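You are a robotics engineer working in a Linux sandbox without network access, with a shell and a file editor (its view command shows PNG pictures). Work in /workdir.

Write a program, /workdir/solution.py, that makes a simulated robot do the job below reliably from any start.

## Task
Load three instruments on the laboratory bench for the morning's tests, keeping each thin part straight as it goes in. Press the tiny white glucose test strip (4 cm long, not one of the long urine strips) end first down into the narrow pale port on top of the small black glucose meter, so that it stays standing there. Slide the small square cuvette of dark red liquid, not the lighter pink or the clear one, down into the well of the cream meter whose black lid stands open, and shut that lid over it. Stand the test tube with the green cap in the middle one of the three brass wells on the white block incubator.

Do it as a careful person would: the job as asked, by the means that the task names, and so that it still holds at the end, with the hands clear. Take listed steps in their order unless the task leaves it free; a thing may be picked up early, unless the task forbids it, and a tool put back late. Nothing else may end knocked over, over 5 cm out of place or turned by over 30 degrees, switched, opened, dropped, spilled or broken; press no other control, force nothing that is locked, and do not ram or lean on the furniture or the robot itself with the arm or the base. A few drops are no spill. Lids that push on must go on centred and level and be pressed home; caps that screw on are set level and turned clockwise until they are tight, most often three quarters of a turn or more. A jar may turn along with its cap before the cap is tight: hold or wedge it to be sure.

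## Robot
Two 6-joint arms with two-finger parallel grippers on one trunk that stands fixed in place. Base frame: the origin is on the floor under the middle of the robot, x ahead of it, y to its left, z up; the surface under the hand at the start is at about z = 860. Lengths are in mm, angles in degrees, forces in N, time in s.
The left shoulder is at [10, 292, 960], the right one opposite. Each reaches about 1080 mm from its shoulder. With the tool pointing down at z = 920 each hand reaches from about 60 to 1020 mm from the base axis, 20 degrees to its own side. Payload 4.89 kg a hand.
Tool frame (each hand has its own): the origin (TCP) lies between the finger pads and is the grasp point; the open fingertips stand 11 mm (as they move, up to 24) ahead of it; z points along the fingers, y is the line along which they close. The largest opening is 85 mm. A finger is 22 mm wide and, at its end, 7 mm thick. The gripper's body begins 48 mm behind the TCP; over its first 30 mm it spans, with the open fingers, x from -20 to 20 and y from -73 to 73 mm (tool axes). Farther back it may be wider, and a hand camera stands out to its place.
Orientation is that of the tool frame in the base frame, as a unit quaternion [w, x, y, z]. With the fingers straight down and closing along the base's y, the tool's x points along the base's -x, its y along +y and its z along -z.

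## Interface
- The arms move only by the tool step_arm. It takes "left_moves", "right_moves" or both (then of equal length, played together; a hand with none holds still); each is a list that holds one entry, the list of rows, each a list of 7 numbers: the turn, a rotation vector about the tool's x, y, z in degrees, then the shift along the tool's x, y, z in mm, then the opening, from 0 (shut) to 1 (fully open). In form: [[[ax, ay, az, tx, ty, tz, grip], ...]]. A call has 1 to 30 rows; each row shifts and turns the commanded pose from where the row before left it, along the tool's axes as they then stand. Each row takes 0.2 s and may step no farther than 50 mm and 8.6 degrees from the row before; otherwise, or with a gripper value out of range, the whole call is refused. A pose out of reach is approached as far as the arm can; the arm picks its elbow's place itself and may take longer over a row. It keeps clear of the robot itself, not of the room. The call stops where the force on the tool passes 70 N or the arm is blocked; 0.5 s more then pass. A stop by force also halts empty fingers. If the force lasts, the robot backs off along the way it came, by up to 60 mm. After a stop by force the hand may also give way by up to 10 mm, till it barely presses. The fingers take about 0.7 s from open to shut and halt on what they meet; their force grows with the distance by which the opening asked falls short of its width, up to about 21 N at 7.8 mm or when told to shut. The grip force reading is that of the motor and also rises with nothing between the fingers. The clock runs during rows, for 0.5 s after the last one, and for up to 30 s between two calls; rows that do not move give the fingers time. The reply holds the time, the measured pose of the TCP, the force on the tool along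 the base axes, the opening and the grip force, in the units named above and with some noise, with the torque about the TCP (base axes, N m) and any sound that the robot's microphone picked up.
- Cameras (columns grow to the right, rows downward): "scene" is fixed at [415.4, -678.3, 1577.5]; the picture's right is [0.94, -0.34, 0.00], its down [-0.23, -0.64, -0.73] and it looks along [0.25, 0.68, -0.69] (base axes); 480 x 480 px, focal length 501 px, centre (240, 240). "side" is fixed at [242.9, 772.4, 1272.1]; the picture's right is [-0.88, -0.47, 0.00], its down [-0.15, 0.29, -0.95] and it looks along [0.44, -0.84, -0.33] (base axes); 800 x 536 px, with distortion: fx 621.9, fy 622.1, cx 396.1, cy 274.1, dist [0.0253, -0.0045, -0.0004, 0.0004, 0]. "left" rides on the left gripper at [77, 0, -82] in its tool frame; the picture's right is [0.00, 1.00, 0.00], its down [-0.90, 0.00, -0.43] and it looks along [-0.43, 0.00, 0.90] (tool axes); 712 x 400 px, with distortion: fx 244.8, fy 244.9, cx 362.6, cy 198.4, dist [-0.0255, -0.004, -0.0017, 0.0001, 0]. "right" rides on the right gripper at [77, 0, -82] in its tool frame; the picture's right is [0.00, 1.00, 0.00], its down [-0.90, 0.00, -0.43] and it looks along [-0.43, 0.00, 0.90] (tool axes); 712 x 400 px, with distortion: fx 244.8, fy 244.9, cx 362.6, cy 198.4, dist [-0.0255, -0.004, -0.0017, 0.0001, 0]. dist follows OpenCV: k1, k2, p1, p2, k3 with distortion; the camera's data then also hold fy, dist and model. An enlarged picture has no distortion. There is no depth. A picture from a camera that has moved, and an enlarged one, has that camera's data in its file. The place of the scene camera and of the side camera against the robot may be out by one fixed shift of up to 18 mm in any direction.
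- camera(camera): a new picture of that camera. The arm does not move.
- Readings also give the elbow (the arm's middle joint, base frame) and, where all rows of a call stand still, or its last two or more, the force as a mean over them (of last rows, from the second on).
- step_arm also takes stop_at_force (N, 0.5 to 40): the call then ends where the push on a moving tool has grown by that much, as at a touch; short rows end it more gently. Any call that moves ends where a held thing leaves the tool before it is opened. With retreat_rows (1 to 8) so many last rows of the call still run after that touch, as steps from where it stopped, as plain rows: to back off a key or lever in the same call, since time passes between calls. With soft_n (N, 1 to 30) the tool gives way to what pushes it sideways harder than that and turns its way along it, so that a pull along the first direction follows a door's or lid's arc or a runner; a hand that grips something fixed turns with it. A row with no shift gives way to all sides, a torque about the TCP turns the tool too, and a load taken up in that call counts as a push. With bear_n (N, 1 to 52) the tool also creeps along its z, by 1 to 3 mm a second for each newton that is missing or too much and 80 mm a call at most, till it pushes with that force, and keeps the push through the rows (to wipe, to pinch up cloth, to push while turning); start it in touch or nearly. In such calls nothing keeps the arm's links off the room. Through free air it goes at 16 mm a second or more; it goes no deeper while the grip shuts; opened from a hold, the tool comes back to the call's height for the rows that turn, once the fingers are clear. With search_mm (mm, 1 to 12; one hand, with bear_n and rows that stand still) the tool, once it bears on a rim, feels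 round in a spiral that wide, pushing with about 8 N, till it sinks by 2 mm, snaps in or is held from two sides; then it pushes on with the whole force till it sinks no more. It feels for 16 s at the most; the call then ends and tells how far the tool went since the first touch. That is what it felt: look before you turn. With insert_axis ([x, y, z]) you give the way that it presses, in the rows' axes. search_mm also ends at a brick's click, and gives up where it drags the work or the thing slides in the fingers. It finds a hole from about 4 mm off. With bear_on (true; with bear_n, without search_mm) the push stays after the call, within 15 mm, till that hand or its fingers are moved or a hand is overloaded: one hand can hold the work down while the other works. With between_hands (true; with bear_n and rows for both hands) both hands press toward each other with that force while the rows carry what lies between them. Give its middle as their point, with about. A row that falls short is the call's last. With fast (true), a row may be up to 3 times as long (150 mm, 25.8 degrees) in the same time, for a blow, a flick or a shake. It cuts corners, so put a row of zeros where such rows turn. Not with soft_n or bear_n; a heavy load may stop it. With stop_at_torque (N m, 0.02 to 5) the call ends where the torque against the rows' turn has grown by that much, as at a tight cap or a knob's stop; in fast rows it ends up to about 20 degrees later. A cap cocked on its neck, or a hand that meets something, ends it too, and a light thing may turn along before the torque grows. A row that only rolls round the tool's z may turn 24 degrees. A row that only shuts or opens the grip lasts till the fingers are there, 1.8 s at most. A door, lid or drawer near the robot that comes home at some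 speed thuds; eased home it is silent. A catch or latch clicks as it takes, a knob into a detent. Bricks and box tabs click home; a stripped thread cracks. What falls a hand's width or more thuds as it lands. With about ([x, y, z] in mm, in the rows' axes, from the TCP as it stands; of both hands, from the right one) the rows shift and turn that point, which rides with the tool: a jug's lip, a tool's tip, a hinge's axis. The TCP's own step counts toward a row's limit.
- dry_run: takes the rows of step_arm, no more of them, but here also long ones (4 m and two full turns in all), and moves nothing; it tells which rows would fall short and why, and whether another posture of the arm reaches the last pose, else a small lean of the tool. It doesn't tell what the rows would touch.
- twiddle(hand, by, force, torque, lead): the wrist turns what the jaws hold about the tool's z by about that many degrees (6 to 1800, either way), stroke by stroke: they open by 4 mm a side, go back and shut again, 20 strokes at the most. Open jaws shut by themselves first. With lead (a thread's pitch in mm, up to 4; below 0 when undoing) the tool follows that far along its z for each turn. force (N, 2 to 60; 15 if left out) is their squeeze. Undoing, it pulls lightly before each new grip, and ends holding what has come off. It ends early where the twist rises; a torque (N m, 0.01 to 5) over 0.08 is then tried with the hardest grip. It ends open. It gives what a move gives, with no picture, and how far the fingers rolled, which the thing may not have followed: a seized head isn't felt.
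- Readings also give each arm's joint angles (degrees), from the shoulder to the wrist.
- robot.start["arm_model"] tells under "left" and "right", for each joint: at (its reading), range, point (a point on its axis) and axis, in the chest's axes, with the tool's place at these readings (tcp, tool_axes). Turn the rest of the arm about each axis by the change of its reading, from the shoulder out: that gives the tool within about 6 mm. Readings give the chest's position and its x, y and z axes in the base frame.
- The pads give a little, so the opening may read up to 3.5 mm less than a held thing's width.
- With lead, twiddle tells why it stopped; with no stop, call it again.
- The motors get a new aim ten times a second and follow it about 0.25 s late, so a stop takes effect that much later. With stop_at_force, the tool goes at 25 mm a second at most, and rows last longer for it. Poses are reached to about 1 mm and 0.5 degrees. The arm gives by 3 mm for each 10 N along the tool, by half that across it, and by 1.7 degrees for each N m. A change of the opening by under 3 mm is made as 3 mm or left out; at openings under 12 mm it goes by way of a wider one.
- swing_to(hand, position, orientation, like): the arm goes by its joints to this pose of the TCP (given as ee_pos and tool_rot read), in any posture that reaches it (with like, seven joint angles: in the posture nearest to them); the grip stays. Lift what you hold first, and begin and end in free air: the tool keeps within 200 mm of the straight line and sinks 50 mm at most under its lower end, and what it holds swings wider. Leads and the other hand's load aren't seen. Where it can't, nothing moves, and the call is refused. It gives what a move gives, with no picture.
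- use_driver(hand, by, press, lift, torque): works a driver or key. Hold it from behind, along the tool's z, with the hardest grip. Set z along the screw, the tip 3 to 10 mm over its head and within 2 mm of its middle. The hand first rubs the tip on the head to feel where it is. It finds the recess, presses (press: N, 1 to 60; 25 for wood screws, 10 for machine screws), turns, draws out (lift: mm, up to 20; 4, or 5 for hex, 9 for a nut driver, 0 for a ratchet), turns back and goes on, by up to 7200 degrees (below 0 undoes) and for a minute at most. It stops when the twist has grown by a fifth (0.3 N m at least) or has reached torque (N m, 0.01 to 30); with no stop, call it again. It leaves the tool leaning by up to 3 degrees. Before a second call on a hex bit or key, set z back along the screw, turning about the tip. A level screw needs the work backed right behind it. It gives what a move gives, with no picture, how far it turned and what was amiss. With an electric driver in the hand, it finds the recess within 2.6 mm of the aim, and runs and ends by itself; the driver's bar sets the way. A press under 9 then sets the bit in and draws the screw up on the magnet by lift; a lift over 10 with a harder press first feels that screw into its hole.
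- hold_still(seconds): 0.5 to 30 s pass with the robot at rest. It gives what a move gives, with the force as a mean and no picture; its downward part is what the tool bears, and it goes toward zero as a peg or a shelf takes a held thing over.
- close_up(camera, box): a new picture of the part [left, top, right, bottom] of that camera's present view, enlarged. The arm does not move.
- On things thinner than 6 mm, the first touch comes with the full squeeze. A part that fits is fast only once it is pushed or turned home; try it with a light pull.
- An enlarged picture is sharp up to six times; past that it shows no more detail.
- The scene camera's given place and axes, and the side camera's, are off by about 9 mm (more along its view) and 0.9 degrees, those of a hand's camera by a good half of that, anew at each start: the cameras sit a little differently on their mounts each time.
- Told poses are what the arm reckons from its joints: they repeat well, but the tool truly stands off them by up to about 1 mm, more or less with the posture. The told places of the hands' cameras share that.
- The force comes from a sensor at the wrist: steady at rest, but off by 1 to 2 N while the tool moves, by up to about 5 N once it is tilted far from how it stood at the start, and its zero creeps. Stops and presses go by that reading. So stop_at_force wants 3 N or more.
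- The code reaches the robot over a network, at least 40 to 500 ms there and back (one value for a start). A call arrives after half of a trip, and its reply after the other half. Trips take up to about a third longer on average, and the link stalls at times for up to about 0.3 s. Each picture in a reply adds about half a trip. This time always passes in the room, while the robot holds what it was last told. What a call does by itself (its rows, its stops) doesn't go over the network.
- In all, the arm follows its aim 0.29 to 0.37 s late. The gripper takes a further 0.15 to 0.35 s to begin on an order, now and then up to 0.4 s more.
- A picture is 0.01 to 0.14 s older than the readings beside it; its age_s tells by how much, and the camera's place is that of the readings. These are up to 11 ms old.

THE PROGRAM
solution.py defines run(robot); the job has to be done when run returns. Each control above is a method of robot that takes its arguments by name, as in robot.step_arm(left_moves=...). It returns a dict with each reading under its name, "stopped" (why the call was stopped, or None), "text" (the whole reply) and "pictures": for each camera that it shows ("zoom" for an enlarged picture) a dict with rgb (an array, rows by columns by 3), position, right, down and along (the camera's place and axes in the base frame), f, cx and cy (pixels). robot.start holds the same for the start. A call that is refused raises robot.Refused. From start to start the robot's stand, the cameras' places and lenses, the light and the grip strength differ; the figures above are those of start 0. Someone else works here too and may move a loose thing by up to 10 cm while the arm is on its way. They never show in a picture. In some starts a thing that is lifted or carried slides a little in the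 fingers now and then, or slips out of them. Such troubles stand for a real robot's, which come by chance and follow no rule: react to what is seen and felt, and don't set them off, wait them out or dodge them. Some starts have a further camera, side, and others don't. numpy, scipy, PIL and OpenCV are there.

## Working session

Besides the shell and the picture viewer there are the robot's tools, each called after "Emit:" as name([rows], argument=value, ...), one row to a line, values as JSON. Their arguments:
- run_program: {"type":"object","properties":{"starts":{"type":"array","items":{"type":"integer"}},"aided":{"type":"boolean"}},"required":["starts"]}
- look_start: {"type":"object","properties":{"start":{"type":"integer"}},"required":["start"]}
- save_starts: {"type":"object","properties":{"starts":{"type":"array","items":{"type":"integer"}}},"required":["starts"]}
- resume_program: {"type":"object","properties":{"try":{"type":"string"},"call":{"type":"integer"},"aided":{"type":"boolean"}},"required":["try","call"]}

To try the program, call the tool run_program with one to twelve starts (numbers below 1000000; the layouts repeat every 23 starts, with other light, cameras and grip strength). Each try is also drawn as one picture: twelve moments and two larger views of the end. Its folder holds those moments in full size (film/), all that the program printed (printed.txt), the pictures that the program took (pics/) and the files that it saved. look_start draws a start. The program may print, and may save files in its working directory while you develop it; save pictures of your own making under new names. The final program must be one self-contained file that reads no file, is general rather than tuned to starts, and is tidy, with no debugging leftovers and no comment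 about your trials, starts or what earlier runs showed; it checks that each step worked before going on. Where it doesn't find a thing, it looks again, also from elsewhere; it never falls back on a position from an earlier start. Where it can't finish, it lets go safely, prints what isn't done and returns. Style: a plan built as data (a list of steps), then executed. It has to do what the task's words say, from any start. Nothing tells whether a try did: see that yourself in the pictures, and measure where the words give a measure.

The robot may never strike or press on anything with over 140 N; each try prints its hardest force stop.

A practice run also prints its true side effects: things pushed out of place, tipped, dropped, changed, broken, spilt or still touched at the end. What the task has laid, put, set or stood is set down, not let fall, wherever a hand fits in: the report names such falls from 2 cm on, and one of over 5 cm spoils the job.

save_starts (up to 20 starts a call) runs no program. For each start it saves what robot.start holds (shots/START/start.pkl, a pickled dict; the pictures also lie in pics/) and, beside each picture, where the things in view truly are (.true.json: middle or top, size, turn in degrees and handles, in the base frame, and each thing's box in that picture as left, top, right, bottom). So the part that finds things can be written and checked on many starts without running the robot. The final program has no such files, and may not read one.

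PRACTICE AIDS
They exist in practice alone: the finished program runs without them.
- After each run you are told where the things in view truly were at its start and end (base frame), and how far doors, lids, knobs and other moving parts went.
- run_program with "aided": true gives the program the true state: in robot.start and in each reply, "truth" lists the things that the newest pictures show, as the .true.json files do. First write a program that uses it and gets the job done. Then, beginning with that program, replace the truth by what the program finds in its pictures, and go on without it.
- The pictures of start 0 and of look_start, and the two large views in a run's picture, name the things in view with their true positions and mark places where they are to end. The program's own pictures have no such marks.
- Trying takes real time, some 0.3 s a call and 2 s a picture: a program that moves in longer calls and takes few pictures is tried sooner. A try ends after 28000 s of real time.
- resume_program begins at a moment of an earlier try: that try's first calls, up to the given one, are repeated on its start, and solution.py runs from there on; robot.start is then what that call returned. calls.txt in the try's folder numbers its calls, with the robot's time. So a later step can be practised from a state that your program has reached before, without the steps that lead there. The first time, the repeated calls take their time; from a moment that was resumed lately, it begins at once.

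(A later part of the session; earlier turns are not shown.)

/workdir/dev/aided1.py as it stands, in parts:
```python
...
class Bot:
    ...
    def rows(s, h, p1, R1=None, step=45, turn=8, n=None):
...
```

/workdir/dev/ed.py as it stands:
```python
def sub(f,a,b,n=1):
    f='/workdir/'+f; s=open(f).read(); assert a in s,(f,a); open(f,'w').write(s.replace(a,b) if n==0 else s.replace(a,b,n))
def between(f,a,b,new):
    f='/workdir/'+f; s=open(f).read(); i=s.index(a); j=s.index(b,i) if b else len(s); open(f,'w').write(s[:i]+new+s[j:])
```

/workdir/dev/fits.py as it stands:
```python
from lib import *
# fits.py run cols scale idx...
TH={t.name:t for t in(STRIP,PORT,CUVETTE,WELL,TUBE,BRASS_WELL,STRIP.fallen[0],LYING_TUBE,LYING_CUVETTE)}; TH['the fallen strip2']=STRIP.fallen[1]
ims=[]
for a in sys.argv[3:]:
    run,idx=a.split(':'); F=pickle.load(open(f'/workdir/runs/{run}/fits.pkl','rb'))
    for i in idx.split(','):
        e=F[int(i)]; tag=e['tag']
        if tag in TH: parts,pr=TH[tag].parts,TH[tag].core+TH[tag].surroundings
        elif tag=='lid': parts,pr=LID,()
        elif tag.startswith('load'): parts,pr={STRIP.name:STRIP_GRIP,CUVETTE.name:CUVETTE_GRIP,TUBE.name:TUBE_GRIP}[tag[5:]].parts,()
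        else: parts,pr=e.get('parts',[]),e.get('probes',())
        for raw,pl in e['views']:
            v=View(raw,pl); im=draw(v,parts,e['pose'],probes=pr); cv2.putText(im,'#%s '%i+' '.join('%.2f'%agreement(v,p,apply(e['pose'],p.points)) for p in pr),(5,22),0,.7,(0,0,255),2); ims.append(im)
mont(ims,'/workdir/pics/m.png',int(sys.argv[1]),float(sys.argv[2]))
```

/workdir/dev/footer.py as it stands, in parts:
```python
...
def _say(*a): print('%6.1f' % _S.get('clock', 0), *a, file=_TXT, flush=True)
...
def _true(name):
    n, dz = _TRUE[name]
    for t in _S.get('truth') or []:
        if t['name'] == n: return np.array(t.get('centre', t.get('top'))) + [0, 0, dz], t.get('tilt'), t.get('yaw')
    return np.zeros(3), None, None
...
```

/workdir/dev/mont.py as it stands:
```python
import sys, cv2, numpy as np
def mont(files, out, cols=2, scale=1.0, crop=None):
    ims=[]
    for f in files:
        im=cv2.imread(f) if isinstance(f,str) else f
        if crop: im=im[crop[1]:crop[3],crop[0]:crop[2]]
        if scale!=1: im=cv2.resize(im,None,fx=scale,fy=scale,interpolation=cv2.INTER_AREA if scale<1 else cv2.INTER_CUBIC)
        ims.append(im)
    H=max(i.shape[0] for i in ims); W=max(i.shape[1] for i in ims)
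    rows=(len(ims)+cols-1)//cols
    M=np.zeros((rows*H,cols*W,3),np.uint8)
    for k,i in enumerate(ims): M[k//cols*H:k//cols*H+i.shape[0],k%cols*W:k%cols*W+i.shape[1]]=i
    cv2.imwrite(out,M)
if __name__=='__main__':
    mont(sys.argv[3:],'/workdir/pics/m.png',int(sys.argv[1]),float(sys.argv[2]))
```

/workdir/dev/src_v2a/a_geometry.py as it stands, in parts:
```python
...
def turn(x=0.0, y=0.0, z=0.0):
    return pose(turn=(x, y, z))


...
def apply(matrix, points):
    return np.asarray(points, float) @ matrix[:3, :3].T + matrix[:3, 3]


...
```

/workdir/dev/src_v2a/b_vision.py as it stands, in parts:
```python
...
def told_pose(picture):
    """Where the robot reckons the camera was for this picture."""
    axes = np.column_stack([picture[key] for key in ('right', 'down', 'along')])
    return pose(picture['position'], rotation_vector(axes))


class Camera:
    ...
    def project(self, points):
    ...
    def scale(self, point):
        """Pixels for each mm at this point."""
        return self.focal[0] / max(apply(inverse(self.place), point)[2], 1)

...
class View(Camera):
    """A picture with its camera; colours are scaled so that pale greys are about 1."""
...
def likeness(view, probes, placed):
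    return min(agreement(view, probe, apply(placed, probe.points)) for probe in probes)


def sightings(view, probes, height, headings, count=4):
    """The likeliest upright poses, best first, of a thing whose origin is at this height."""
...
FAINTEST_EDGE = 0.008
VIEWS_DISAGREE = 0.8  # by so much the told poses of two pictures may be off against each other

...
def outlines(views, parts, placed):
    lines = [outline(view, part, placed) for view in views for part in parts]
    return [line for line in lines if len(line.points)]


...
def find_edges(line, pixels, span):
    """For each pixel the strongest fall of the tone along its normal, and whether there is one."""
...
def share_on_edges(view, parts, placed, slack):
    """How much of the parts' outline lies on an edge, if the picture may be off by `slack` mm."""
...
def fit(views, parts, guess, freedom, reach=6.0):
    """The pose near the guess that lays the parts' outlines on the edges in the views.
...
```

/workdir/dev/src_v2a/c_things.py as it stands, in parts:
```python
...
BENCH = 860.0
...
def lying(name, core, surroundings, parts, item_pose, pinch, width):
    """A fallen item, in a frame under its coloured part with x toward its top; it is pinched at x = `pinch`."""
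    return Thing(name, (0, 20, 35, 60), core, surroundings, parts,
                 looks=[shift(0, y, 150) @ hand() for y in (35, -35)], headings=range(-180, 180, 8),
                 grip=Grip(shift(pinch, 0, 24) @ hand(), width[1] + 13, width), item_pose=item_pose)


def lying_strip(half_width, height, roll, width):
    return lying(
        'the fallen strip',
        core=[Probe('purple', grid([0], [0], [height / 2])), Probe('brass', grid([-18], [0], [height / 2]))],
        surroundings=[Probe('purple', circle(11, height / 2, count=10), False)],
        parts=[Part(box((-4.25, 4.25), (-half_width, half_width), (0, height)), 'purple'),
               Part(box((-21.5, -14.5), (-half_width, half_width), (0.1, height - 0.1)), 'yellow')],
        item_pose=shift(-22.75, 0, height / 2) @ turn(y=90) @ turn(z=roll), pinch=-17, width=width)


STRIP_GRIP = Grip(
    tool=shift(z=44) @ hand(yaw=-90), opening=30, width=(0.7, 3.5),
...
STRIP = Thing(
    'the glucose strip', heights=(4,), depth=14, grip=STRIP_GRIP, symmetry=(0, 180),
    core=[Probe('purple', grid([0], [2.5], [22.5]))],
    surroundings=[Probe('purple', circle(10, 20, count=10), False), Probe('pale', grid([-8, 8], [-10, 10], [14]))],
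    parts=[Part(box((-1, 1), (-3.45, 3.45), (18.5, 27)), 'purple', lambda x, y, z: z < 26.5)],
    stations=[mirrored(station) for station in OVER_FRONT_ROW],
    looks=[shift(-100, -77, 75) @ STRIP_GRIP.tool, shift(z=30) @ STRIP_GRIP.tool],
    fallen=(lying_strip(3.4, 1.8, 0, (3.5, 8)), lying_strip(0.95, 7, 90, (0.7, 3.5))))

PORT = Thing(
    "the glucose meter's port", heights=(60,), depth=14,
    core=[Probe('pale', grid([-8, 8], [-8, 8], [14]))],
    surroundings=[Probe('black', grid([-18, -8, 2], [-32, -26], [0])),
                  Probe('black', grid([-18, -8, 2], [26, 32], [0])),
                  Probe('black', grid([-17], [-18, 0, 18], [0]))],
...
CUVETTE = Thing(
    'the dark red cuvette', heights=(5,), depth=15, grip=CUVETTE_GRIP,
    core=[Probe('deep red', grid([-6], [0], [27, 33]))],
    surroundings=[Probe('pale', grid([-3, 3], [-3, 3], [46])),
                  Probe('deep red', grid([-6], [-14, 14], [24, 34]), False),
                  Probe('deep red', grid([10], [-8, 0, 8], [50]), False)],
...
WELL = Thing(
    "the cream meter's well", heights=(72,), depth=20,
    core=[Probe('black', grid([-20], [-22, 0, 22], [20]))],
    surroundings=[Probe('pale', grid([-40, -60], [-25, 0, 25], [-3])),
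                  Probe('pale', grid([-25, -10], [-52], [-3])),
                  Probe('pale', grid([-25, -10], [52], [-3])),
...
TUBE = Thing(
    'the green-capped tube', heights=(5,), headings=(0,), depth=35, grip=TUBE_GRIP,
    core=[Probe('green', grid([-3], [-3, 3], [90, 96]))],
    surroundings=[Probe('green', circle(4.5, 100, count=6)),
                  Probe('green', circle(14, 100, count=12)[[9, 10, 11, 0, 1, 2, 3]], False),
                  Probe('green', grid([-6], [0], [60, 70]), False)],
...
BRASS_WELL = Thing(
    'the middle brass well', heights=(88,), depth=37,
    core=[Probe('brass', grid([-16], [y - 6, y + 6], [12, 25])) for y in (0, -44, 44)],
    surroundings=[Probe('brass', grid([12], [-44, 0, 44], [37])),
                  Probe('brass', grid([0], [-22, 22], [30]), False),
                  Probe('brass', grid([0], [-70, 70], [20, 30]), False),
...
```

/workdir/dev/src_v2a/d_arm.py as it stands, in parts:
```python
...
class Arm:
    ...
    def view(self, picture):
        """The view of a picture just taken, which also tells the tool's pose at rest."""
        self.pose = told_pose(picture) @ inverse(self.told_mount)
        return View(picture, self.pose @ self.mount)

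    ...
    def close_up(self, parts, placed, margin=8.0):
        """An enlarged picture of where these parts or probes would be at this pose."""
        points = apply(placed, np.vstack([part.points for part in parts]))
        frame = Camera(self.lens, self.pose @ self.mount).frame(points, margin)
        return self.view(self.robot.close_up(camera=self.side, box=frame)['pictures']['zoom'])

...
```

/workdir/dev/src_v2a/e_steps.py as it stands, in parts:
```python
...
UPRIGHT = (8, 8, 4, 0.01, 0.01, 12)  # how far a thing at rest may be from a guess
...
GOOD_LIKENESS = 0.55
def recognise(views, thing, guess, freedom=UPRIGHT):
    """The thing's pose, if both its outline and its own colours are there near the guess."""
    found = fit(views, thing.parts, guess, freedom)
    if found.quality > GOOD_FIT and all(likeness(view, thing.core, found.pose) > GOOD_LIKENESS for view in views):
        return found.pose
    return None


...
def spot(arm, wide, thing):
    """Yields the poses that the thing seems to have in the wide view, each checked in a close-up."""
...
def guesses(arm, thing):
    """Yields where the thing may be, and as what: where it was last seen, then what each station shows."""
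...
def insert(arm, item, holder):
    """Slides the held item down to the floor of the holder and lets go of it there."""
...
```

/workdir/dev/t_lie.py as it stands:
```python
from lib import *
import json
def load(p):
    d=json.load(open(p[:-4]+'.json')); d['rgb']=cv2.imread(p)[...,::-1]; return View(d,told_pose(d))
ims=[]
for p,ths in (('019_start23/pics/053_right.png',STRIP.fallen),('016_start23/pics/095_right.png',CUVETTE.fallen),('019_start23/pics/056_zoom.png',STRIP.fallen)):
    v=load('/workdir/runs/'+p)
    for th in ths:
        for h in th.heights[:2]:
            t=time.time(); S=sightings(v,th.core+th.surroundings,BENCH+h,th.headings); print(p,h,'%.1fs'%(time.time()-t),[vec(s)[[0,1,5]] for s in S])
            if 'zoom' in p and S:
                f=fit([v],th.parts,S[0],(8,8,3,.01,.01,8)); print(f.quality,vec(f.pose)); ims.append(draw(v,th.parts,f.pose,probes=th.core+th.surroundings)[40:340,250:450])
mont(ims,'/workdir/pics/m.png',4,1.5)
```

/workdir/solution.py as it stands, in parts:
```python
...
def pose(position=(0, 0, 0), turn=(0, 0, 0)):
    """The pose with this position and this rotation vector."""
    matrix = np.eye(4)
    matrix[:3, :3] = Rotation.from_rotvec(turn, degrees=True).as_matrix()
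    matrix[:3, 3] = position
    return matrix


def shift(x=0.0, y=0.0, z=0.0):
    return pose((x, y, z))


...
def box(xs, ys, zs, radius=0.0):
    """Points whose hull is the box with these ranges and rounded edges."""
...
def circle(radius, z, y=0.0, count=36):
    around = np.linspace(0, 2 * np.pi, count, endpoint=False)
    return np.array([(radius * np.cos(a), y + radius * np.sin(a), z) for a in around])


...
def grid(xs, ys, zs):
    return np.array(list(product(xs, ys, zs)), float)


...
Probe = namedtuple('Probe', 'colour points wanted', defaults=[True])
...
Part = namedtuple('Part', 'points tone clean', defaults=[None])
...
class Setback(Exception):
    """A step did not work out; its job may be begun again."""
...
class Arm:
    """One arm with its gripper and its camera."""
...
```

```bash
cd /workdir && python3 - <<'E'
import sys; sys.path.insert(0,'dev')
from ed import *
between('src/b_vision.py','def share_on_edges','def fit(','''def share_on_edges(view, parts, placed, slack):
    """How much of the parts' outline lies on an edge, if the picture may be off by `slack` mm."""
    span = slack * view.scale(placed[:3, 3])
    offsets = np.array(list(product(np.linspace(-span, span, 11), repeat=2)))
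    hits = []
    for line in outlines([view], parts, placed):
        pixels = view.project(apply(placed, line.points))
        edges, found = find_edges(line, pixels, 4 + span)
        gaps = np.sum((edges - pixels) * line.normals, 1)
        hits.append(found & (abs(gaps - offsets @ line.normals.T) < 2.5))
    return float(np.hstack(hits).mean(1).max()) if hits else 0.0


''')
E
sed -n '/^def share_on_edges/,/^def fit/p' src/b_vision.py
cat > dev/t_q.py <<'E'
from lib import *
from multiprocessing import Pool
TH={t.name:t for t in(STRIP,PORT,CUVETTE,WELL,TUBE,BRASS_WELL)}
def one(d):
    out=[]
    for i,e in enumerate(pickle.load(open(d+'/fits.pkl','rb'))):
        if e['tag'] in TH and len(e['views'])>1:
            vs=[View(*v) for v in e['views']]
            q=min(share_on_edges(v,TH[e['tag']].parts,e['pose'],VIEWS_DISAGREE) for v in vs)
            out.append((e['tag'],d.split('/')[-1],i,e['quality'],q))
    return out
D=sorted(glob.glob('/workdir/runs/01[34]_*')+glob.glob('/workdir/runs/021_*'))
R=sum(Pool(4).map(one,D),[])
for n in TH:
    r=sorted([x for x in R if x[0]==n],key=lambda x:x[4])
    print(n,len(r),[(x[1][:3]+':'+x[1][9:],x[2],round(x[3],2),round(x[4],2)) for x in r[:5]])
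E
cd dev && nproc && time python3 t_q.py
```

```text
def share_on_edges(view, parts, placed, slack):
    """How much of the parts' outline lies on an edge, if the picture may be off by `slack` mm."""
    span = slack * view.scale(placed[:3, 3])
    offsets = np.array(list(product(np.linspace(-span, span, 11), repeat=2)))
    hits = []
    for line in outlines([view], parts, placed):
        pixels = view.project(apply(placed, line.points))
        edges, found = find_edges(line, pixels, 4 + span)
        gaps = np.sum((edges - pixels) * line.normals, 1)
        hits.append(found & (abs(gaps - offsets @ line.normals.T) < 2.5))
    return float(np.hstack(hits).mean(1).max()) if hits else 0.0


def fit(views, parts, guess, freedom, reach=6.0):
2
the glucose strip 23 [('014:23', 5, np.float64(0.69), 0.71), ('013:13', 5, np.float64(0.78), 0.81), ('014:21', 5, np.float64(0.69), 0.92), ('014:22', 5, np.float64(0.81), 0.92), ('013:14', 5, np.float64(0.81), 0.95)]
the glucose meter's port 25 [('021:19', 47, 0.68, 0.99), ('014:23', 2, np.float64(0.99), 0.99), ('014:26', 2, np.float64(0.9), 0.99), ('013:12', 2, np.float64(0.99), 0.99), ('014:24', 2, np.float64(0.99), 0.99)]
the dark red cuvette 20 [('014:21', 21, np.float64(0.87), 0.9), ('021:19', 60, 0.94, 0.96), ('013:11', 19, np.float64(0.99), 0.99), ('014:19', 14, np.float64(0.98), 0.99), ('013:10', 18, np.float64(1.0), 1.0)]
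the cream meter's well 61 [('013:10', 14, np.float64(0.88), 0.89), ('013:10', 15, np.float64(0.87), 0.89), ('013:11', 16, np.float64(0.87), 0.89), ('013:14', 14, np.float64(0.89), 0.89), ('013:14', 13, np.float64(0.89), 0.9)]
the green-capped tube 59 [('014:18', 56, np.float64(0.25), 0.55), ('014:18', 53, np.float64(0.25), 0.61), ('013:11', 32, np.float64(0.67), 0.66), ('014:23', 28, np.float64(0.67), 0.76), ('014:18', 59, np.float64(0.43), 0.76)]
the middle brass well 21 [('014:21', 30, np.float64(0.96), 0.94), ('014:16', 24, np.float64(0.95), 0.94), ('021:1', 52, 0.95, 0.94), ('014:19', 23, np.float64(0.96), 0.94), ('013:12', 24, np.float64(0.96), 0.95)]
real	0m2.865s
user	0m3.942s
sys	0m1.088s
```

```bash
cd /workdir/dev && python3 fits.py 3 0.8 014_start18:56 013_start11:32 && grep -n "#5[1-9]" ../runs/014_start18/dev.txt; grep -n "#3[0-3]" ../runs/013_start11/dev.txt
```

```text
59: 229.7 #51 search pped tube 1 OK q 1.00 like [1.] err [ 1.03 -0.49  0.04] yaw 2.0
60: 232.5 #52 locate pped tube 1 OK q 1.00 like [1.] err [-0.15 -0.64  0.69] yaw 0.7
61: 234.2 #53 locate pped tube 2 no q 0.25 like [1. 1.] err [ 0.51 -0.17 -1.11] yaw 2.1
62: 237.8 #54 search pped tube 1 OK q 1.00 like [1.] err [ 2.91 -2.21  0.09] yaw 25.2
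63: 240.8 #55 locate pped tube 1 OK q 1.00 like [1.] err [-0.21 -0.88  0.94] yaw 25.3
64: 242.8 #56 locate pped tube 2 no q 0.25 like [1. 1.] err [0.48 0.05 0.02] yaw 25.8
65: 245.8 #57 search pped tube 1 OK q 1.00 like [1.] err [ 2.33 -0.87  0.14] yaw 12.0
66: 248.5 #58 locate pped tube 1 OK q 1.00 like [1.] err [-0.28 -0.85  0.41] yaw 11.6
67: 250.5 #59 locate pped tube 2 no q 0.43 like [1. 1.] err [ 0.66  0.19 -1.1 ] yaw 13.4
39: 186.3 #30 locate pped tube 1 OK q 1.00 like [1.] err [-0.88 -0.68  1.43] yaw -5.6
40: 188.5 #31 locate pped tube 2 OK q 0.89 like [1. 1.] err [ 0.12 -0.28  0.24] yaw -5.8
41: 191.9 #32 locate pped tube 3 OK q 0.67 like [1. 1. 1.] err [ 0.39 -0.29 -0.25] yaw -5.7
42: 206.5 #33 approac rass well 1 OK q 0.97 like [1.] err [ 0.8  -0.04  0.59] yaw -0.0
```

View /workdir/pics/m.png

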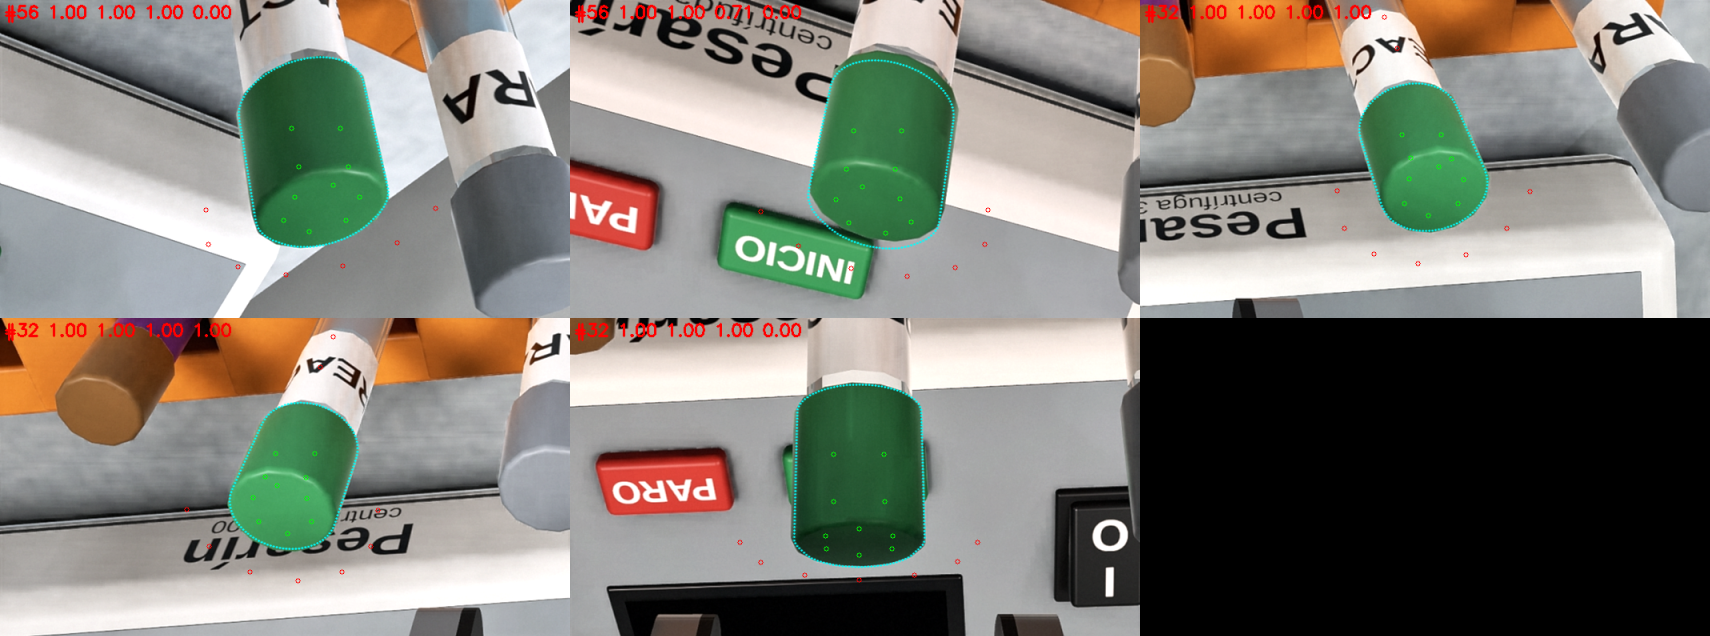

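```bash
cd /workdir && sed -i 's/^VIEWS_DISAGREE = 0.8/VIEWS_DISAGREE = 1.2/' src/b_vision.py && cd dev && python3 t_q.py && python3 - <<'E'
from lib import *
for d,i in (('013_start11',32),('014_start23',28),('014_start18',56),('014_start18',53),('014_start23',5)):
    e=pickle.load(open(f'/workdir/runs/{d}/fits.pkl','rb'))[i]; vs=[View(*v) for v in e['views']]
    P=TUBE.parts if i>5 else STRIP.parts
    print(d,i,[round(share_on_edges(v,P,e['pose'],1.2),2) for v in vs],[round(fit([v],P,e['pose'],UPRIGHT).quality,2) for v in vs], [round(v.scale(e['pose'][:3,3]),1) for v in vs])
E
```

```text
the glucose strip 23 [('014:23', 5, np.float64(0.69), 0.71), ('013:13', 5, np.float64(0.78), 0.81), ('014:21', 5, np.float64(0.69), 0.83), ('014:16', 5, np.float64(0.77), 0.87), ('014:22', 5, np.float64(0.81), 0.92)]
the glucose meter's port 25 [('013:15', 2, np.float64(0.99), 0.99), ('014:25', 2, np.float64(0.99), 0.99), ('014:26', 2, np.float64(0.9), 0.99), ('013:13', 2, np.float64(0.99), 0.99), ('013:10', 2, np.float64(0.99), 0.99)]
the dark red cuvette 20 [('014:21', 21, np.float64(0.87), 0.9), ('021:19', 60, 0.94, 0.93), ('014:19', 14, np.float64(0.98), 0.98), ('013:11', 19, np.float64(0.99), 0.99), ('013:10', 18, np.float64(1.0), 1.0)]
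the cream meter's well 61 [('013:10', 11, np.float64(0.52), 0.89), ('013:10', 14, np.float64(0.88), 0.89), ('013:10', 15, np.float64(0.87), 0.89), ('013:13', 11, np.float64(0.88), 0.89), ('013:14', 14, np.float64(0.89), 0.89)]
the green-capped tube 59 [('014:16', 28, np.float64(0.36), 0.71), ('014:18', 59, np.float64(0.43), 0.71), ('013:11', 32, np.float64(0.67), 0.74), ('014:20', 32, np.float64(0.75), 0.75), ('013:12', 28, np.float64(0.75), 0.75)]
the middle brass well 21 [('014:16', 24, np.float64(0.95), 0.92), ('021:1', 52, 0.95, 0.93), ('021:19', 69, 0.96, 0.94), ('014:19', 23, np.float64(0.96), 0.94), ('013:10', 27, np.float64(0.96), 0.94)]
013_start11 32 [0.99, 0.99, 0.74] [1.0, 1.0, 0.69] [np.float64(5.8), np.float64(5.7), np.float64(8.1)]
014_start23 28 [0.8, 0.84, 0.76] [1.0, 1.0, 0.92] [np.float64(7.5), np.float64(7.5), np.float64(7.9)]
014_start18 56 [0.85, 0.99] [1.0, 1.0] [np.float64(7.7), np.float64(7.6)]
014_start18 53 [0.97, 0.94] [1.0, 1.0] [np.float64(7.5), np.float64(7.6)]
014_start23 5 [0.97, 0.71] [1.0, 0.69] [np.float64(7.2), np.float64(8.0)]
```

```bash
cd /workdir && python3 - <<'E'
import sys; sys.path.insert(0,'dev')
from ed import *
between('src/e_steps.py','def spot(','def guesses(','''def spot(arm, wide, thing):
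    """Yields the poses that the thing seems to have in the wide view, each checked in a close-up."""
    probes = thing.core + thing.surroundings
    freedom = (8, 8, 3 if len(thing.heights) > 1 else 0.3, 0.01, 0.01, 8)
    for height in thing.heights:
        for guess in sightings(wide, probes, BENCH + height, thing.headings):
            view = arm.close_up(thing.parts + probes, guess)
            for yaw in (0, -18, 18, -36, 36):
                place = recognise([view], thing, guess @ turn(z=yaw), freedom)
                if place is not None and likeness(view, probes, place) > GOOD_LIKENESS:
                    yield place


''')
E
grep -n -B3 -A8 "left the tool" runs/021_start1/dev.txt | cut -c1-220; cd dev; python3 t_lie.py
```

```text
13-  51.0 #12 spot lucose strip 1 OK q 1.00 like [1.] err [-0.42 -0.38 -0.  ] yaw -0.6
14-  56.3 #13 measure lucose strip 1 OK q 1.00 like [1.] err [-0.01 -0.   -1.72] yaw -0.2
15-  59.8 #14 measure lucose strip 2 OK q 1.00 like [1. 1.] err [-0.19 -0.03 -1.35] yaw -0.8
16:  67.7    call 53 STOP stopped in row 7 (right hand): the held thing left the tool; the commanded pose is now the measured one [639.9, -430.3, 950.0] [0.1, -0.7, -0.1] 0.0 []
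17-  72.9 #15 glance lucose strip 1 no q 1.00 like [0.] err [-80.03 -39.82  50.39] yaw -0.0
18-  75.7 #16 measure lucose strip 1 OK q 1.00 like [1.] err [ 0.18 -0.34 -2.46] yaw 0.1
19-  80.9 #17 measure lucose strip 2 OK q 1.00 like [1. 1.] err [-0.41 -0.39 -1.34] yaw -1.4
20-  91.8 #18 glance meter's port 1 OK q 0.99 like [1.] err [-0.17 -0.04 -0.61] yaw -0.1
21-  91.8 #19 load q 1.00 moved [ 0.05 -0.    0.66  0.    0.   -0.  ] err [ 0.09 -0.61 -0.34] tilt 0 open 1.7
22-  97.8 lower True [ 0.39 -0.35  7.26]
23-  99.8    call 76 STOP stopped in row 7 (right hand): the force on the tool changed by as much as was asked; the commanded pose now l [559.8, -469.3, 962.3] [0.6, 0.2, 1.1] 1.7 []
24- 104.5 #20 glance lucose strip 1 OK q 1.00 like [1.] err [-0.31 -0.92 -2.12] yaw -0.5
019_start23/pics/053_right.png 0 0.0s [array([ 433.65, -327.25,    0.  ])]
019_start23/pics/053_right.png 20 0.0s [array([ 434.9, -321. ,    0. ])]
019_start23/pics/053_right.png 0 0.0s [array([ 433.65, -326.  ,    4.  ])]
019_start23/pics/053_right.png 20 0.0s [array([ 434.9 , -319.75,    0.  ])]
016_start23/pics/095_right.png 0 0.0s [array([689.89,  42.36,  63.65])]
016_start23/pics/095_right.png 20 0.0s [array([675.91,  30.39,  61.95])]
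019_start23/pics/056_zoom.png 0 0.0s [array([ 432.61, -330.99,    1.  ])]
0.7553191489361702 [ 433.34 -330.52  858.7    -0.     -0.      1.32]
019_start23/pics/056_zoom.png 20 0.0s [array([ 426.05, -330.05,    4.  ])]
0.7448979591836735 [ 429.75 -330.49  867.54   -0.      0.      1.66]
019_start23/pics/056_zoom.png 0 0.0s [array([ 432.3 , -330.05,    4.  ])]
0.4605263157894737 [ 433.37 -328.17  858.96    0.      0.      1.02]
019_start23/pics/056_zoom.png 20 0.0s [array([ 424.8 , -329.63,    4.  ])]
0.35294117647058826 [ 423.71 -328.36  879.95    0.     -0.      1.07]
```

View /workdir/pics/m.png

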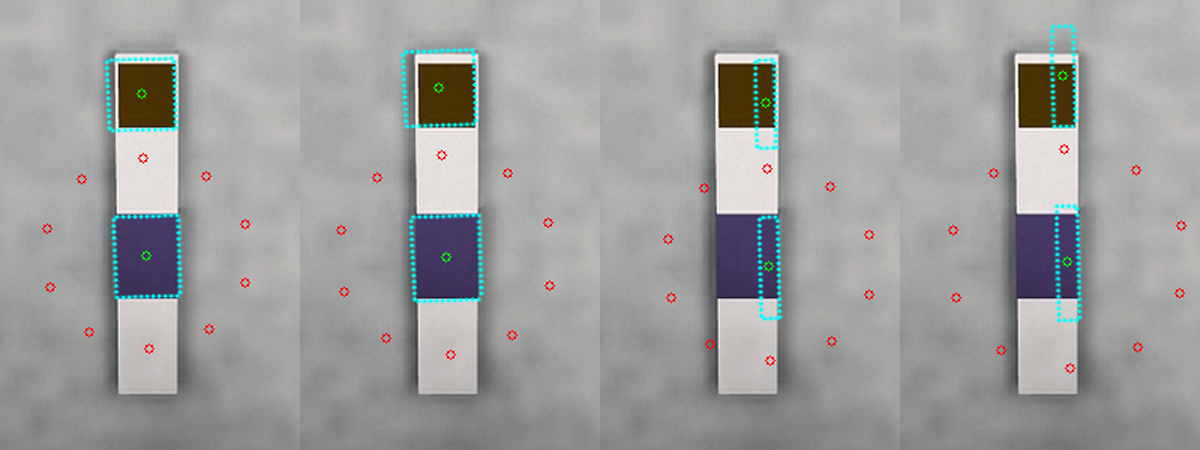

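```bash
cd /workdir/dev && python3 - <<'E'
from lib import *
import json
p='/workdir/runs/019_start23/pics/056_zoom.png'
d=json.load(open(p[:-4]+'.json')); d['rgb']=cv2.imread(p)[...,::-1]; v=View(d,told_pose(d))
def back(u,w,z):
    r=v.place[:3,:3]@np.r_[(np.array([u,w])-v.centre)/v.focal,1]; return v.place[:3,3]+r*(z-v.place[2,3])/r[2]
for n,(u,w) in dict(foot=(147,54),g0=(147,64),g1=(147,127),p0=(147,214),p1=(147,298),top=(147,394),l=(115,256),r=(178,256),gl=(118,95),gr=(176,95)).items():
    print(n,back(250+u/1.5,40+w/1.5,861.6))
print(v.place[:3,3])
im=d['rgb'][60:320,300:400,::-1]; cv2.imwrite('/workdir/pics/m.png',cv2.resize(im,None,fx=4,fy=4,interpolation=cv2.INTER_CUBIC))
E
```

```text
foot [ 410.5  -330.28  861.6 ]
g0 [ 411.54 -330.29  861.6 ]
g1 [ 418.2  -330.34  861.6 ]
p0 [ 427.73 -330.42  861.6 ]
p1 [ 437.34 -330.5   861.6 ]
top [ 448.84 -330.59  861.6 ]
l [ 432.47 -333.82  861.6 ]
r [ 432.51 -327.2   861.6 ]
gl [ 414.77 -333.24  861.6 ]
gr [ 414.81 -327.38  861.6 ]
[ 354.8 -328.8 1042.1]
```

View /workdir/pics/m.png

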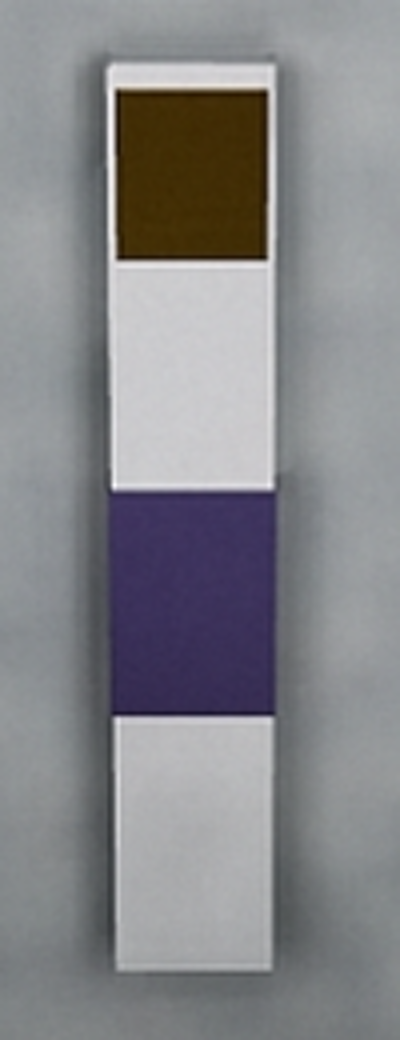

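```bash
cd /workdir && python3 - <<'E'
import sys; sys.path.insert(0,'dev')
from ed import *
between('src/c_things.py','def lying_strip','STRIP_GRIP = ','''def lying_strip(roll, width):
    """The strip flat on a face, or rolled onto an edge."""
    _, half_width, half_height = np.abs(apply(turn(x=roll), (0, 3.45, 0.9)))
    item_pose = shift(-23, 0, half_height) @ turn(y=90) @ turn(z=roll)
    return lying(
        'the fallen strip',
        core=[Probe('purple', grid([0], [0], [half_height])), Probe('brass', grid([-18.5], [0], [half_height]))],
        surroundings=[Probe('purple', circle(11, half_height, count=10), False)],
        parts=[Part(apply(item_pose, box((-0.9, 0.9), (-3.45, 3.45), (18, 28))), 'purple'),
               Part(apply(item_pose, box((-0.9, 0.9), (-3, 3), (1, 8))), 'yellow')],
        item_pose=item_pose, pinch=-17, width=width)


''')
sub('src/c_things.py','''    _, half_width, half_height = np.abs(apply(turn(x=roll), (0, 3.45, 0.9)))
''','''    half_height = 3.45 if roll else 0.9
''')
sub('src/c_things.py','fallen=(lying_strip(3.4, 1.8, 0, (3.5, 8)), lying_strip(0.95, 7, 90, (0.7, 3.5))))','fallen=(lying_strip(0, (3.5, 8)), lying_strip(90, (0.7, 3.5))))')
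E
cat > dev/drop.py <<'E'

# ---- deliberate drops (development only)
_play2 = Arm.play
def _pd(s, rows, **o):
    if 'rng' not in _S:
        _S['rng'] = np.random.default_rng(int(abs(sum(s.robot.start['left_ee_pos']) * 10)) + _SEED); _S['todo'] = dict(_DROPS); _S['rows'] = 0
    if s.load and s.load.item in _S['todo'] and s.load.taken is s.load.item:
        if not _S['rows']: _S['at'] = int(_S['rng'].integers(*_S['todo'][s.load.item]))
        if _S['rows'] + len(rows) > _S['at']:
            k = _S['at'] - _S['rows']; item = s.load.item; _S['rows'] = 0; del _S['todo'][item]; s.load = None
            if k > 0: _play2(s, rows[:k])
            s.jaws = 0.35; _play2(s, [np.zeros(6)] * 4); s.jaws = 0.0; _play2(s, [np.zeros(6)] * 4); s.aim = s.pose
            _say('DROP', item.name, 'row', _S['at'], s.pose[:3, 3])
            for c in ('scene', s.side):
                s.robot.camera(camera=c); _say('   lies', c, _true(item.name))
            raise Setback('dropped on purpose')
        _S['rows'] += len(rows)
    return _play2(s, rows, **o)
Arm.play = _pd
E
cat > dev/mkd.sh <<'E'
#!/bin/sh
# mkd.sh 'python lines' : debug build with deliberate drops
cd /workdir; cat src/*.py dev/footer.py dev/drop.py > solution.py; printf "%b\n" "$1" >> solution.py; python3 -m py_compile solution.py && echo ok
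E
chmod +x dev/mkd.sh; cd dev; python3 t_lie.py | tail -8; grep -n "pick\|approach\|travel" ../runs/021_start19/trace.txt | awk '{print $1,$2,$3,$4,$5,$6,$7,$8,$9}' | tail -40;  grep -c . ../runs/021_start19/trace.txt; grep "open 1\.[0-9]\|open 1[2-5]\." ../runs/021_start19/trace.txt | cut -c1-70
```

```text
019_start23/pics/056_zoom.png 0 0.0s [array([ 433.55, -331.3 ,    0.  ])]
0.989247311827957 [ 435.53 -330.56  853.57    0.      0.     -0.37]
019_start23/pics/056_zoom.png 20 0.0s [array([ 426.3, -330.3,    0.8])]
0.696078431372549 [ 429.58 -330.43  869.7     0.      0.     -0.37]
019_start23/pics/056_zoom.png 0 0.0s [array([ 432.3 , -330.05,    4.  ])]
0.4358974358974359 [ 433.87 -328.11  859.04    0.      0.      1.03]
019_start23/pics/056_zoom.png 20 0.0s [array([ 424.8 , -330.05,    0.  ])]
0.3258426966292135 [ 424.51 -328.31  880.48    0.     -0.      1.02]
37: 116.3 104 pick 2 aim [ 539.05 -419.6
65: 169.6 145 pick 2 aim [ 848.68 -79.41
115: 268.5 210 pick 2 aim [ 849.04 149.39
137
 135.6 118 grasp 2 aim [ 639.91 -379.92  906.87] off [ 0.19 -0.08  0.2
 137.8 119 go 7 aim [ 639.91 -379.92  955.87] off [0.09 0.02 0.23] [ 0
 138.8 120 go 1 aim [ 639.96 -379.91  999.41] off [ 0.04 -0.19 -0.41] 
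 140.6 121 go 5 aim [ 539.6  -419.88  999.41] off [-0.5   0.78  0.09] 
 143.3 124 lower_into 5 aim [ 559.69 -419.76  985.77] off [ 0.01  0.16
 144.5 125 lower_into 2 aim [ 559.69 -419.76  980.77] off [-0.09  0.26
 146.7 126 lower_into 7 aim [ 559.69 -419.76  969.77] off [ 0.11 -0.24
 148.7 127 press_home 8 aim [ 559.69 -419.76  956.43] off [-0.29 -0.14
 185.7 158 grasp 2 aim [554.23 -59.74 914.49] off [-0.03 -0.06  0.21] 
 187.9 159 go 7 aim [554.23 -59.74 964.49] off [0.17 0.04 0.21] [-0.02
 189.1 160 go 2 aim [ 554.31  -59.72 1049.87] off [ 0.09  0.12 -0.07] 
 190.5 161 go 3 aim [ 650.    -79.54 1049.87] off [0.7  0.04 0.23] [-0
 192.7 162 go 7 aim [ 848.66  -79.54 1021.07] off [-0.56  0.54  0.43] 
 194.8 165 lower_into 3 aim [ 848.53  -79.5  1010.42] off [0.57 0.   0
 196.1 166 lower_into 2 aim [ 848.53  -79.5  1005.42] off [-0.43 -0.4 
 198.3 167 lower_into 7 aim [848.53 -79.5  994.42] off [-0.23 -0.3   0
 201.0 168 press_home 11 aim [848.53 -79.5  974.87] off [-0.23  0.    
 287.9 225 grasp 2 aim [544.14 449.16 960.46] off [-0.04  0.14  0.04] 
 290.6 226 go 9 aim [ 544.14  449.16 1030.46] off [-0.24  0.14  0.94] 
 291.8 227 go 2 aim [ 544.02  449.23 1095.75] off [-0.12 -0.23 -0.35] 
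 294.3 228 go 8 aim [ 650.    149.36 1105.37] off [ 0.6  -0.16  0.03] 
 296.5 229 go 7 aim [ 849.15  149.36 1105.37] off [0.65 0.34 0.33] [-0
 298.8 232 lower_into 3 aim [ 850.4   149.32 1092.04] off [0.1  0.48 0
 300.0 233 lower_into 2 aim [ 850.4   149.32 1087.04] off [0.2  0.38 0
 302.2 234 lower_into 7 aim [ 850.4   149.32 1076.04] off [-0.2   0.08
 306.6 235 press_home 20 aim [ 850.4   149.32 1039.8 ] off [-0.8   0.1
```

```bash
cd /workdir; dev/mkd.sh '_SEED=0; _DROPS={STRIP:(8,12)}; PLAN[:]=PLAN[:3]'
```

```text
ok
```

Emit:
run_program(starts=[2,3], aided=true)

```text
start 2: the program ran to its end; ended at 322 s after 219 calls; force stops 0; side effects: none; picture: runs/022_start2/film.png
truly, at the start (base frame, mm): glucose strip middle [640.0, -380.0, 884.0], turned -90.0 degrees; glucose meter strip port top [560.0, -420.0, 920.0], turned -90.0 degrees; sample cuvette middle [560.0, -60.0, 888.0], turned -90.0 degrees; haemoglobin meter cuvette well top [855.0, -80.0, 932.0], turned -90.0 degrees; haemoglobin meter lid middle [936.0, -80.0, 977.0], turned to 95.0 degrees (shut 0.0, open 95.0); reagent tube middle [550.0, 450.0, 915.0], turned -90.0 degrees; block incubator middle well top [855.0, 150.0, 948.0], turned -90.0 degrees; sponge middle [550.0, -230.0, 876.0]; control cuvette middle [560.0, -100.0, 888.0], turned -90.0 degrees; strip canister middle [840.0, -165.0, 1382.0], turned -88.0 degrees; cuvette stand middle [560.0, -60.0, 870.0], turned -90.0 degrees; strip canister middle [839.0, -96.0, 1382.0], turned -79.0 degrees; haemoglobin meter read key middle [719.0, -125.0, 902.0], slid to -0.0 (shut 0.0, open 2.0); blank cuvette middle [560.0, -20.0, 888.0], turned -90.0 degrees; glucose meter middle [545.0, -420.0, 897.0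], turned -90.0 degrees; label printer print key middle [750.0, -350.0, 937.0], slid to -0.0 (shut 0.0, open 2.0)
truly, at the end (base frame, mm): glucose strip middle [602.0, -394.0, 861.0], turned -133.0 degrees; glucose meter strip port top [560.0, -420.0, 920.0], turned -90.0 degrees; sample cuvette middle [560.0, -60.0, 888.0], turned -90.0 degrees; haemoglobin meter cuvette well top [855.0, -80.0, 932.0], turned -90.0 degrees; haemoglobin meter lid middle [936.0, -80.0, 977.0], turned to 95.0 degrees (shut 0.0, open 95.0); reagent tube middle [550.0, 450.0, 915.0], turned -90.0 degrees; block incubator middle well top [855.0, 150.0, 948.0], turned -90.0 degrees; glucose meter middle [545.0, -420.0, 897.0], turned -90.0 degrees; dropper cap middle [550.0, -510.0, 911.0], turned -90.0 degrees; control dropper middle [550.0, -510.0, 890.0], turned -90.0 degrees; strip stand middle [639.0, -398.0, 869.0], turned -89.0 degrees; sponge middle [550.0, -230.0, 876.0]; label printer power switch middle [718.0, -366.0, 902.0], turned to -0.0 degrees (shut 0.0, open 24.0); urine test strip middle [540.0, -665.0, 883.0], turned 0.0 degrees; label printer print key middle [750.0, -350.0, 937.0], slid to -0.0 (shut 0.0, open 2.0); urine strip reader power switch middle [746.0, -500.0, 944.0], turned to -0.0 degrees (shut 0.0, open 24.0)
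truly, parts that move: haemoglobin meter lid turns from 0 (shut) to 95 (open) degrees: 95 at the start, 95 to 95 on the way, 95 at the end; haemoglobin meter read key slides from 0 (shut) to 2 (open) mm: -0 at the start, -0 to -0 on the way, -0 at the end; label printer print key slides from 0 (shut) to 2 (open) mm: -0 at the start, -0 to -0 on the way, -0 at the end; label printer power switch turns from 0 (shut) to 24 (open) degrees: -0 at the start, -0 to -0 on the way, -0 at the end; urine strip reader power switch turns from 0 (shut) to 24 (open) degrees: -0 at the start, -0 to -0 on the way, -0 at the end; urine strip reader start key slides from 0 (shut) to 2 (open) mm: -0 at the start, -0 to -0 on the way, -0 at the end; haemoglobin meter zero key slides from 0 (shut) to 2 (open) mm: -0 at the start, -0 to -0 on the way, -0 at the end; haemoglobin meter power switch turns from 0 (shut) to 24 (open) degrees: -0 at the start, -0 to -0 on the way, -0 at the end
Setback: dropped on purpose.
Setback: the right arm was held up on its way.
Setback: the glucose strip was not found.
Setback: the glucose strip was not found.
Not done: press the strip into the glucose meter (the glucose strip was not found).

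start 3: the program ran to its end; ended at 321 s after 203 calls; force stops 0; side effects: none; picture: runs/022_start3/film.png
truly, at the start (base frame, mm): glucose strip middle [690.0, -380.0, 884.0], turned -90.0 degrees; glucose meter strip port top [610.0, -420.0, 920.0], turned -90.0 degrees; sample cuvette middle [610.0, -60.0, 888.0], turned -90.0 degrees; haemoglobin meter cuvette well top [905.0, -80.0, 932.0], turned -90.0 degrees; haemoglobin meter lid middle [986.0, -80.0, 977.0], turned to 95.0 degrees (shut 0.0, open 95.0); reagent tube middle [600.0, 450.0, 915.0], turned -90.0 degrees; block incubator middle well top [905.0, 150.0, 948.0], turned -90.0 degrees; blood tube middle [580.0, 200.0, 915.0], turned -90.0 degrees; blood tube middle [620.0, 160.0, 915.0], turned -90.0 degrees; sponge middle [600.0, -230.0, 876.0]; blood tube middle [620.0, 240.0, 915.0], turned -90.0 degrees; blood tube middle [580.0, 280.0, 915.0], turned -90.0 degrees; sample rack middle [600.0, 220.0, 885.0], turned -90.0 degrees; glucose meter middle [595.0, -420.0, 897.0], turned -90.0 degrees; control cuvette middle [610.0, -100.0, 888.0], turned -90.0 degrees; blank cuvette middle [610.0, -20.0, 888.0], turned -90.0 degrees
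truly, at the end (base frame, mm): glucose strip middle [574.0, -338.0, 861.0], turned 40.0 degrees; glucose meter strip port top [610.0, -420.0, 920.0], turned -90.0 degrees; sample cuvette middle [610.0, -60.0, 888.0], turned -90.0 degrees; haemoglobin meter cuvette well top [905.0, -80.0, 932.0], turned -90.0 degrees; haemoglobin meter lid middle [986.0, -80.0, 977.0], turned to 95.0 degrees (shut 0.0, open 95.0); reagent tube middle [600.0, 450.0, 915.0], turned -90.0 degrees; block incubator middle well top [905.0, 150.0, 948.0], turned -90.0 degrees; glucose meter middle [595.0, -420.0, 897.0], turned -90.0 degrees; dropper cap middle [600.0, -510.0, 911.0], turned -90.0 degrees; control dropper middle [600.0, -510.0, 890.0], turned -90.0 degrees; sponge middle [600.0, -230.0, 876.0]; strip stand middle [690.0, -398.0, 869.0], turned -91.0 degrees; label printer power switch middle [768.0, -366.0, 902.0], turned to -0.0 degrees (shut 0.0, open 24.0); control cuvette middle [610.0, -100.0, 888.0], turned -90.0 degrees; urine test strip middle [590.0, -665.0, 883.0], turned 0.0 degrees; label printer print key middle [800.0, -350.0, 937.0], slid to -0.0 (shut 0.0, open 2.0)
truly, parts that move: haemoglobin meter lid turns from 0 (shut) to 95 (open) degrees: 95 at the start, 95 to 95 on the way, 95 at the end; label printer power switch turns from 0 (shut) to 24 (open) degrees: -0 at the start, -0 to -0 on the way, -0 at the end; label printer print key slides from 0 (shut) to 2 (open) mm: -0 at the start, -0 to -0 on the way, -0 at the end; urine strip reader power switch turns from 0 (shut) to 24 (open) degrees: -0 at the start, -0 to -0 on the way, -0 at the end; urine strip reader start key slides from 0 (shut) to 2 (open) mm: -0 at the start, -0 to -0 on the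 way, -0 at the end; haemoglobin meter read key slides from 0 (shut) to 2 (open) mm: -0 at the start, -0 to -0 on the way, -0 at the end; haemoglobin meter zero key slides from 0 (shut) to 2 (open) mm: -0 at the start, -0 to -0 on the way, -0 at the end; haemoglobin meter power switch turns from 0 (shut) to 24 (open) degrees: -0 at the start, -0 to -0 on the way, -0 at the end
Setback: dropped on purpose.
Setback: the glucose strip was not found.
Setback: the glucose strip was not found.
Not done: press the strip into the glucose meter (the glucose strip was not found).
```

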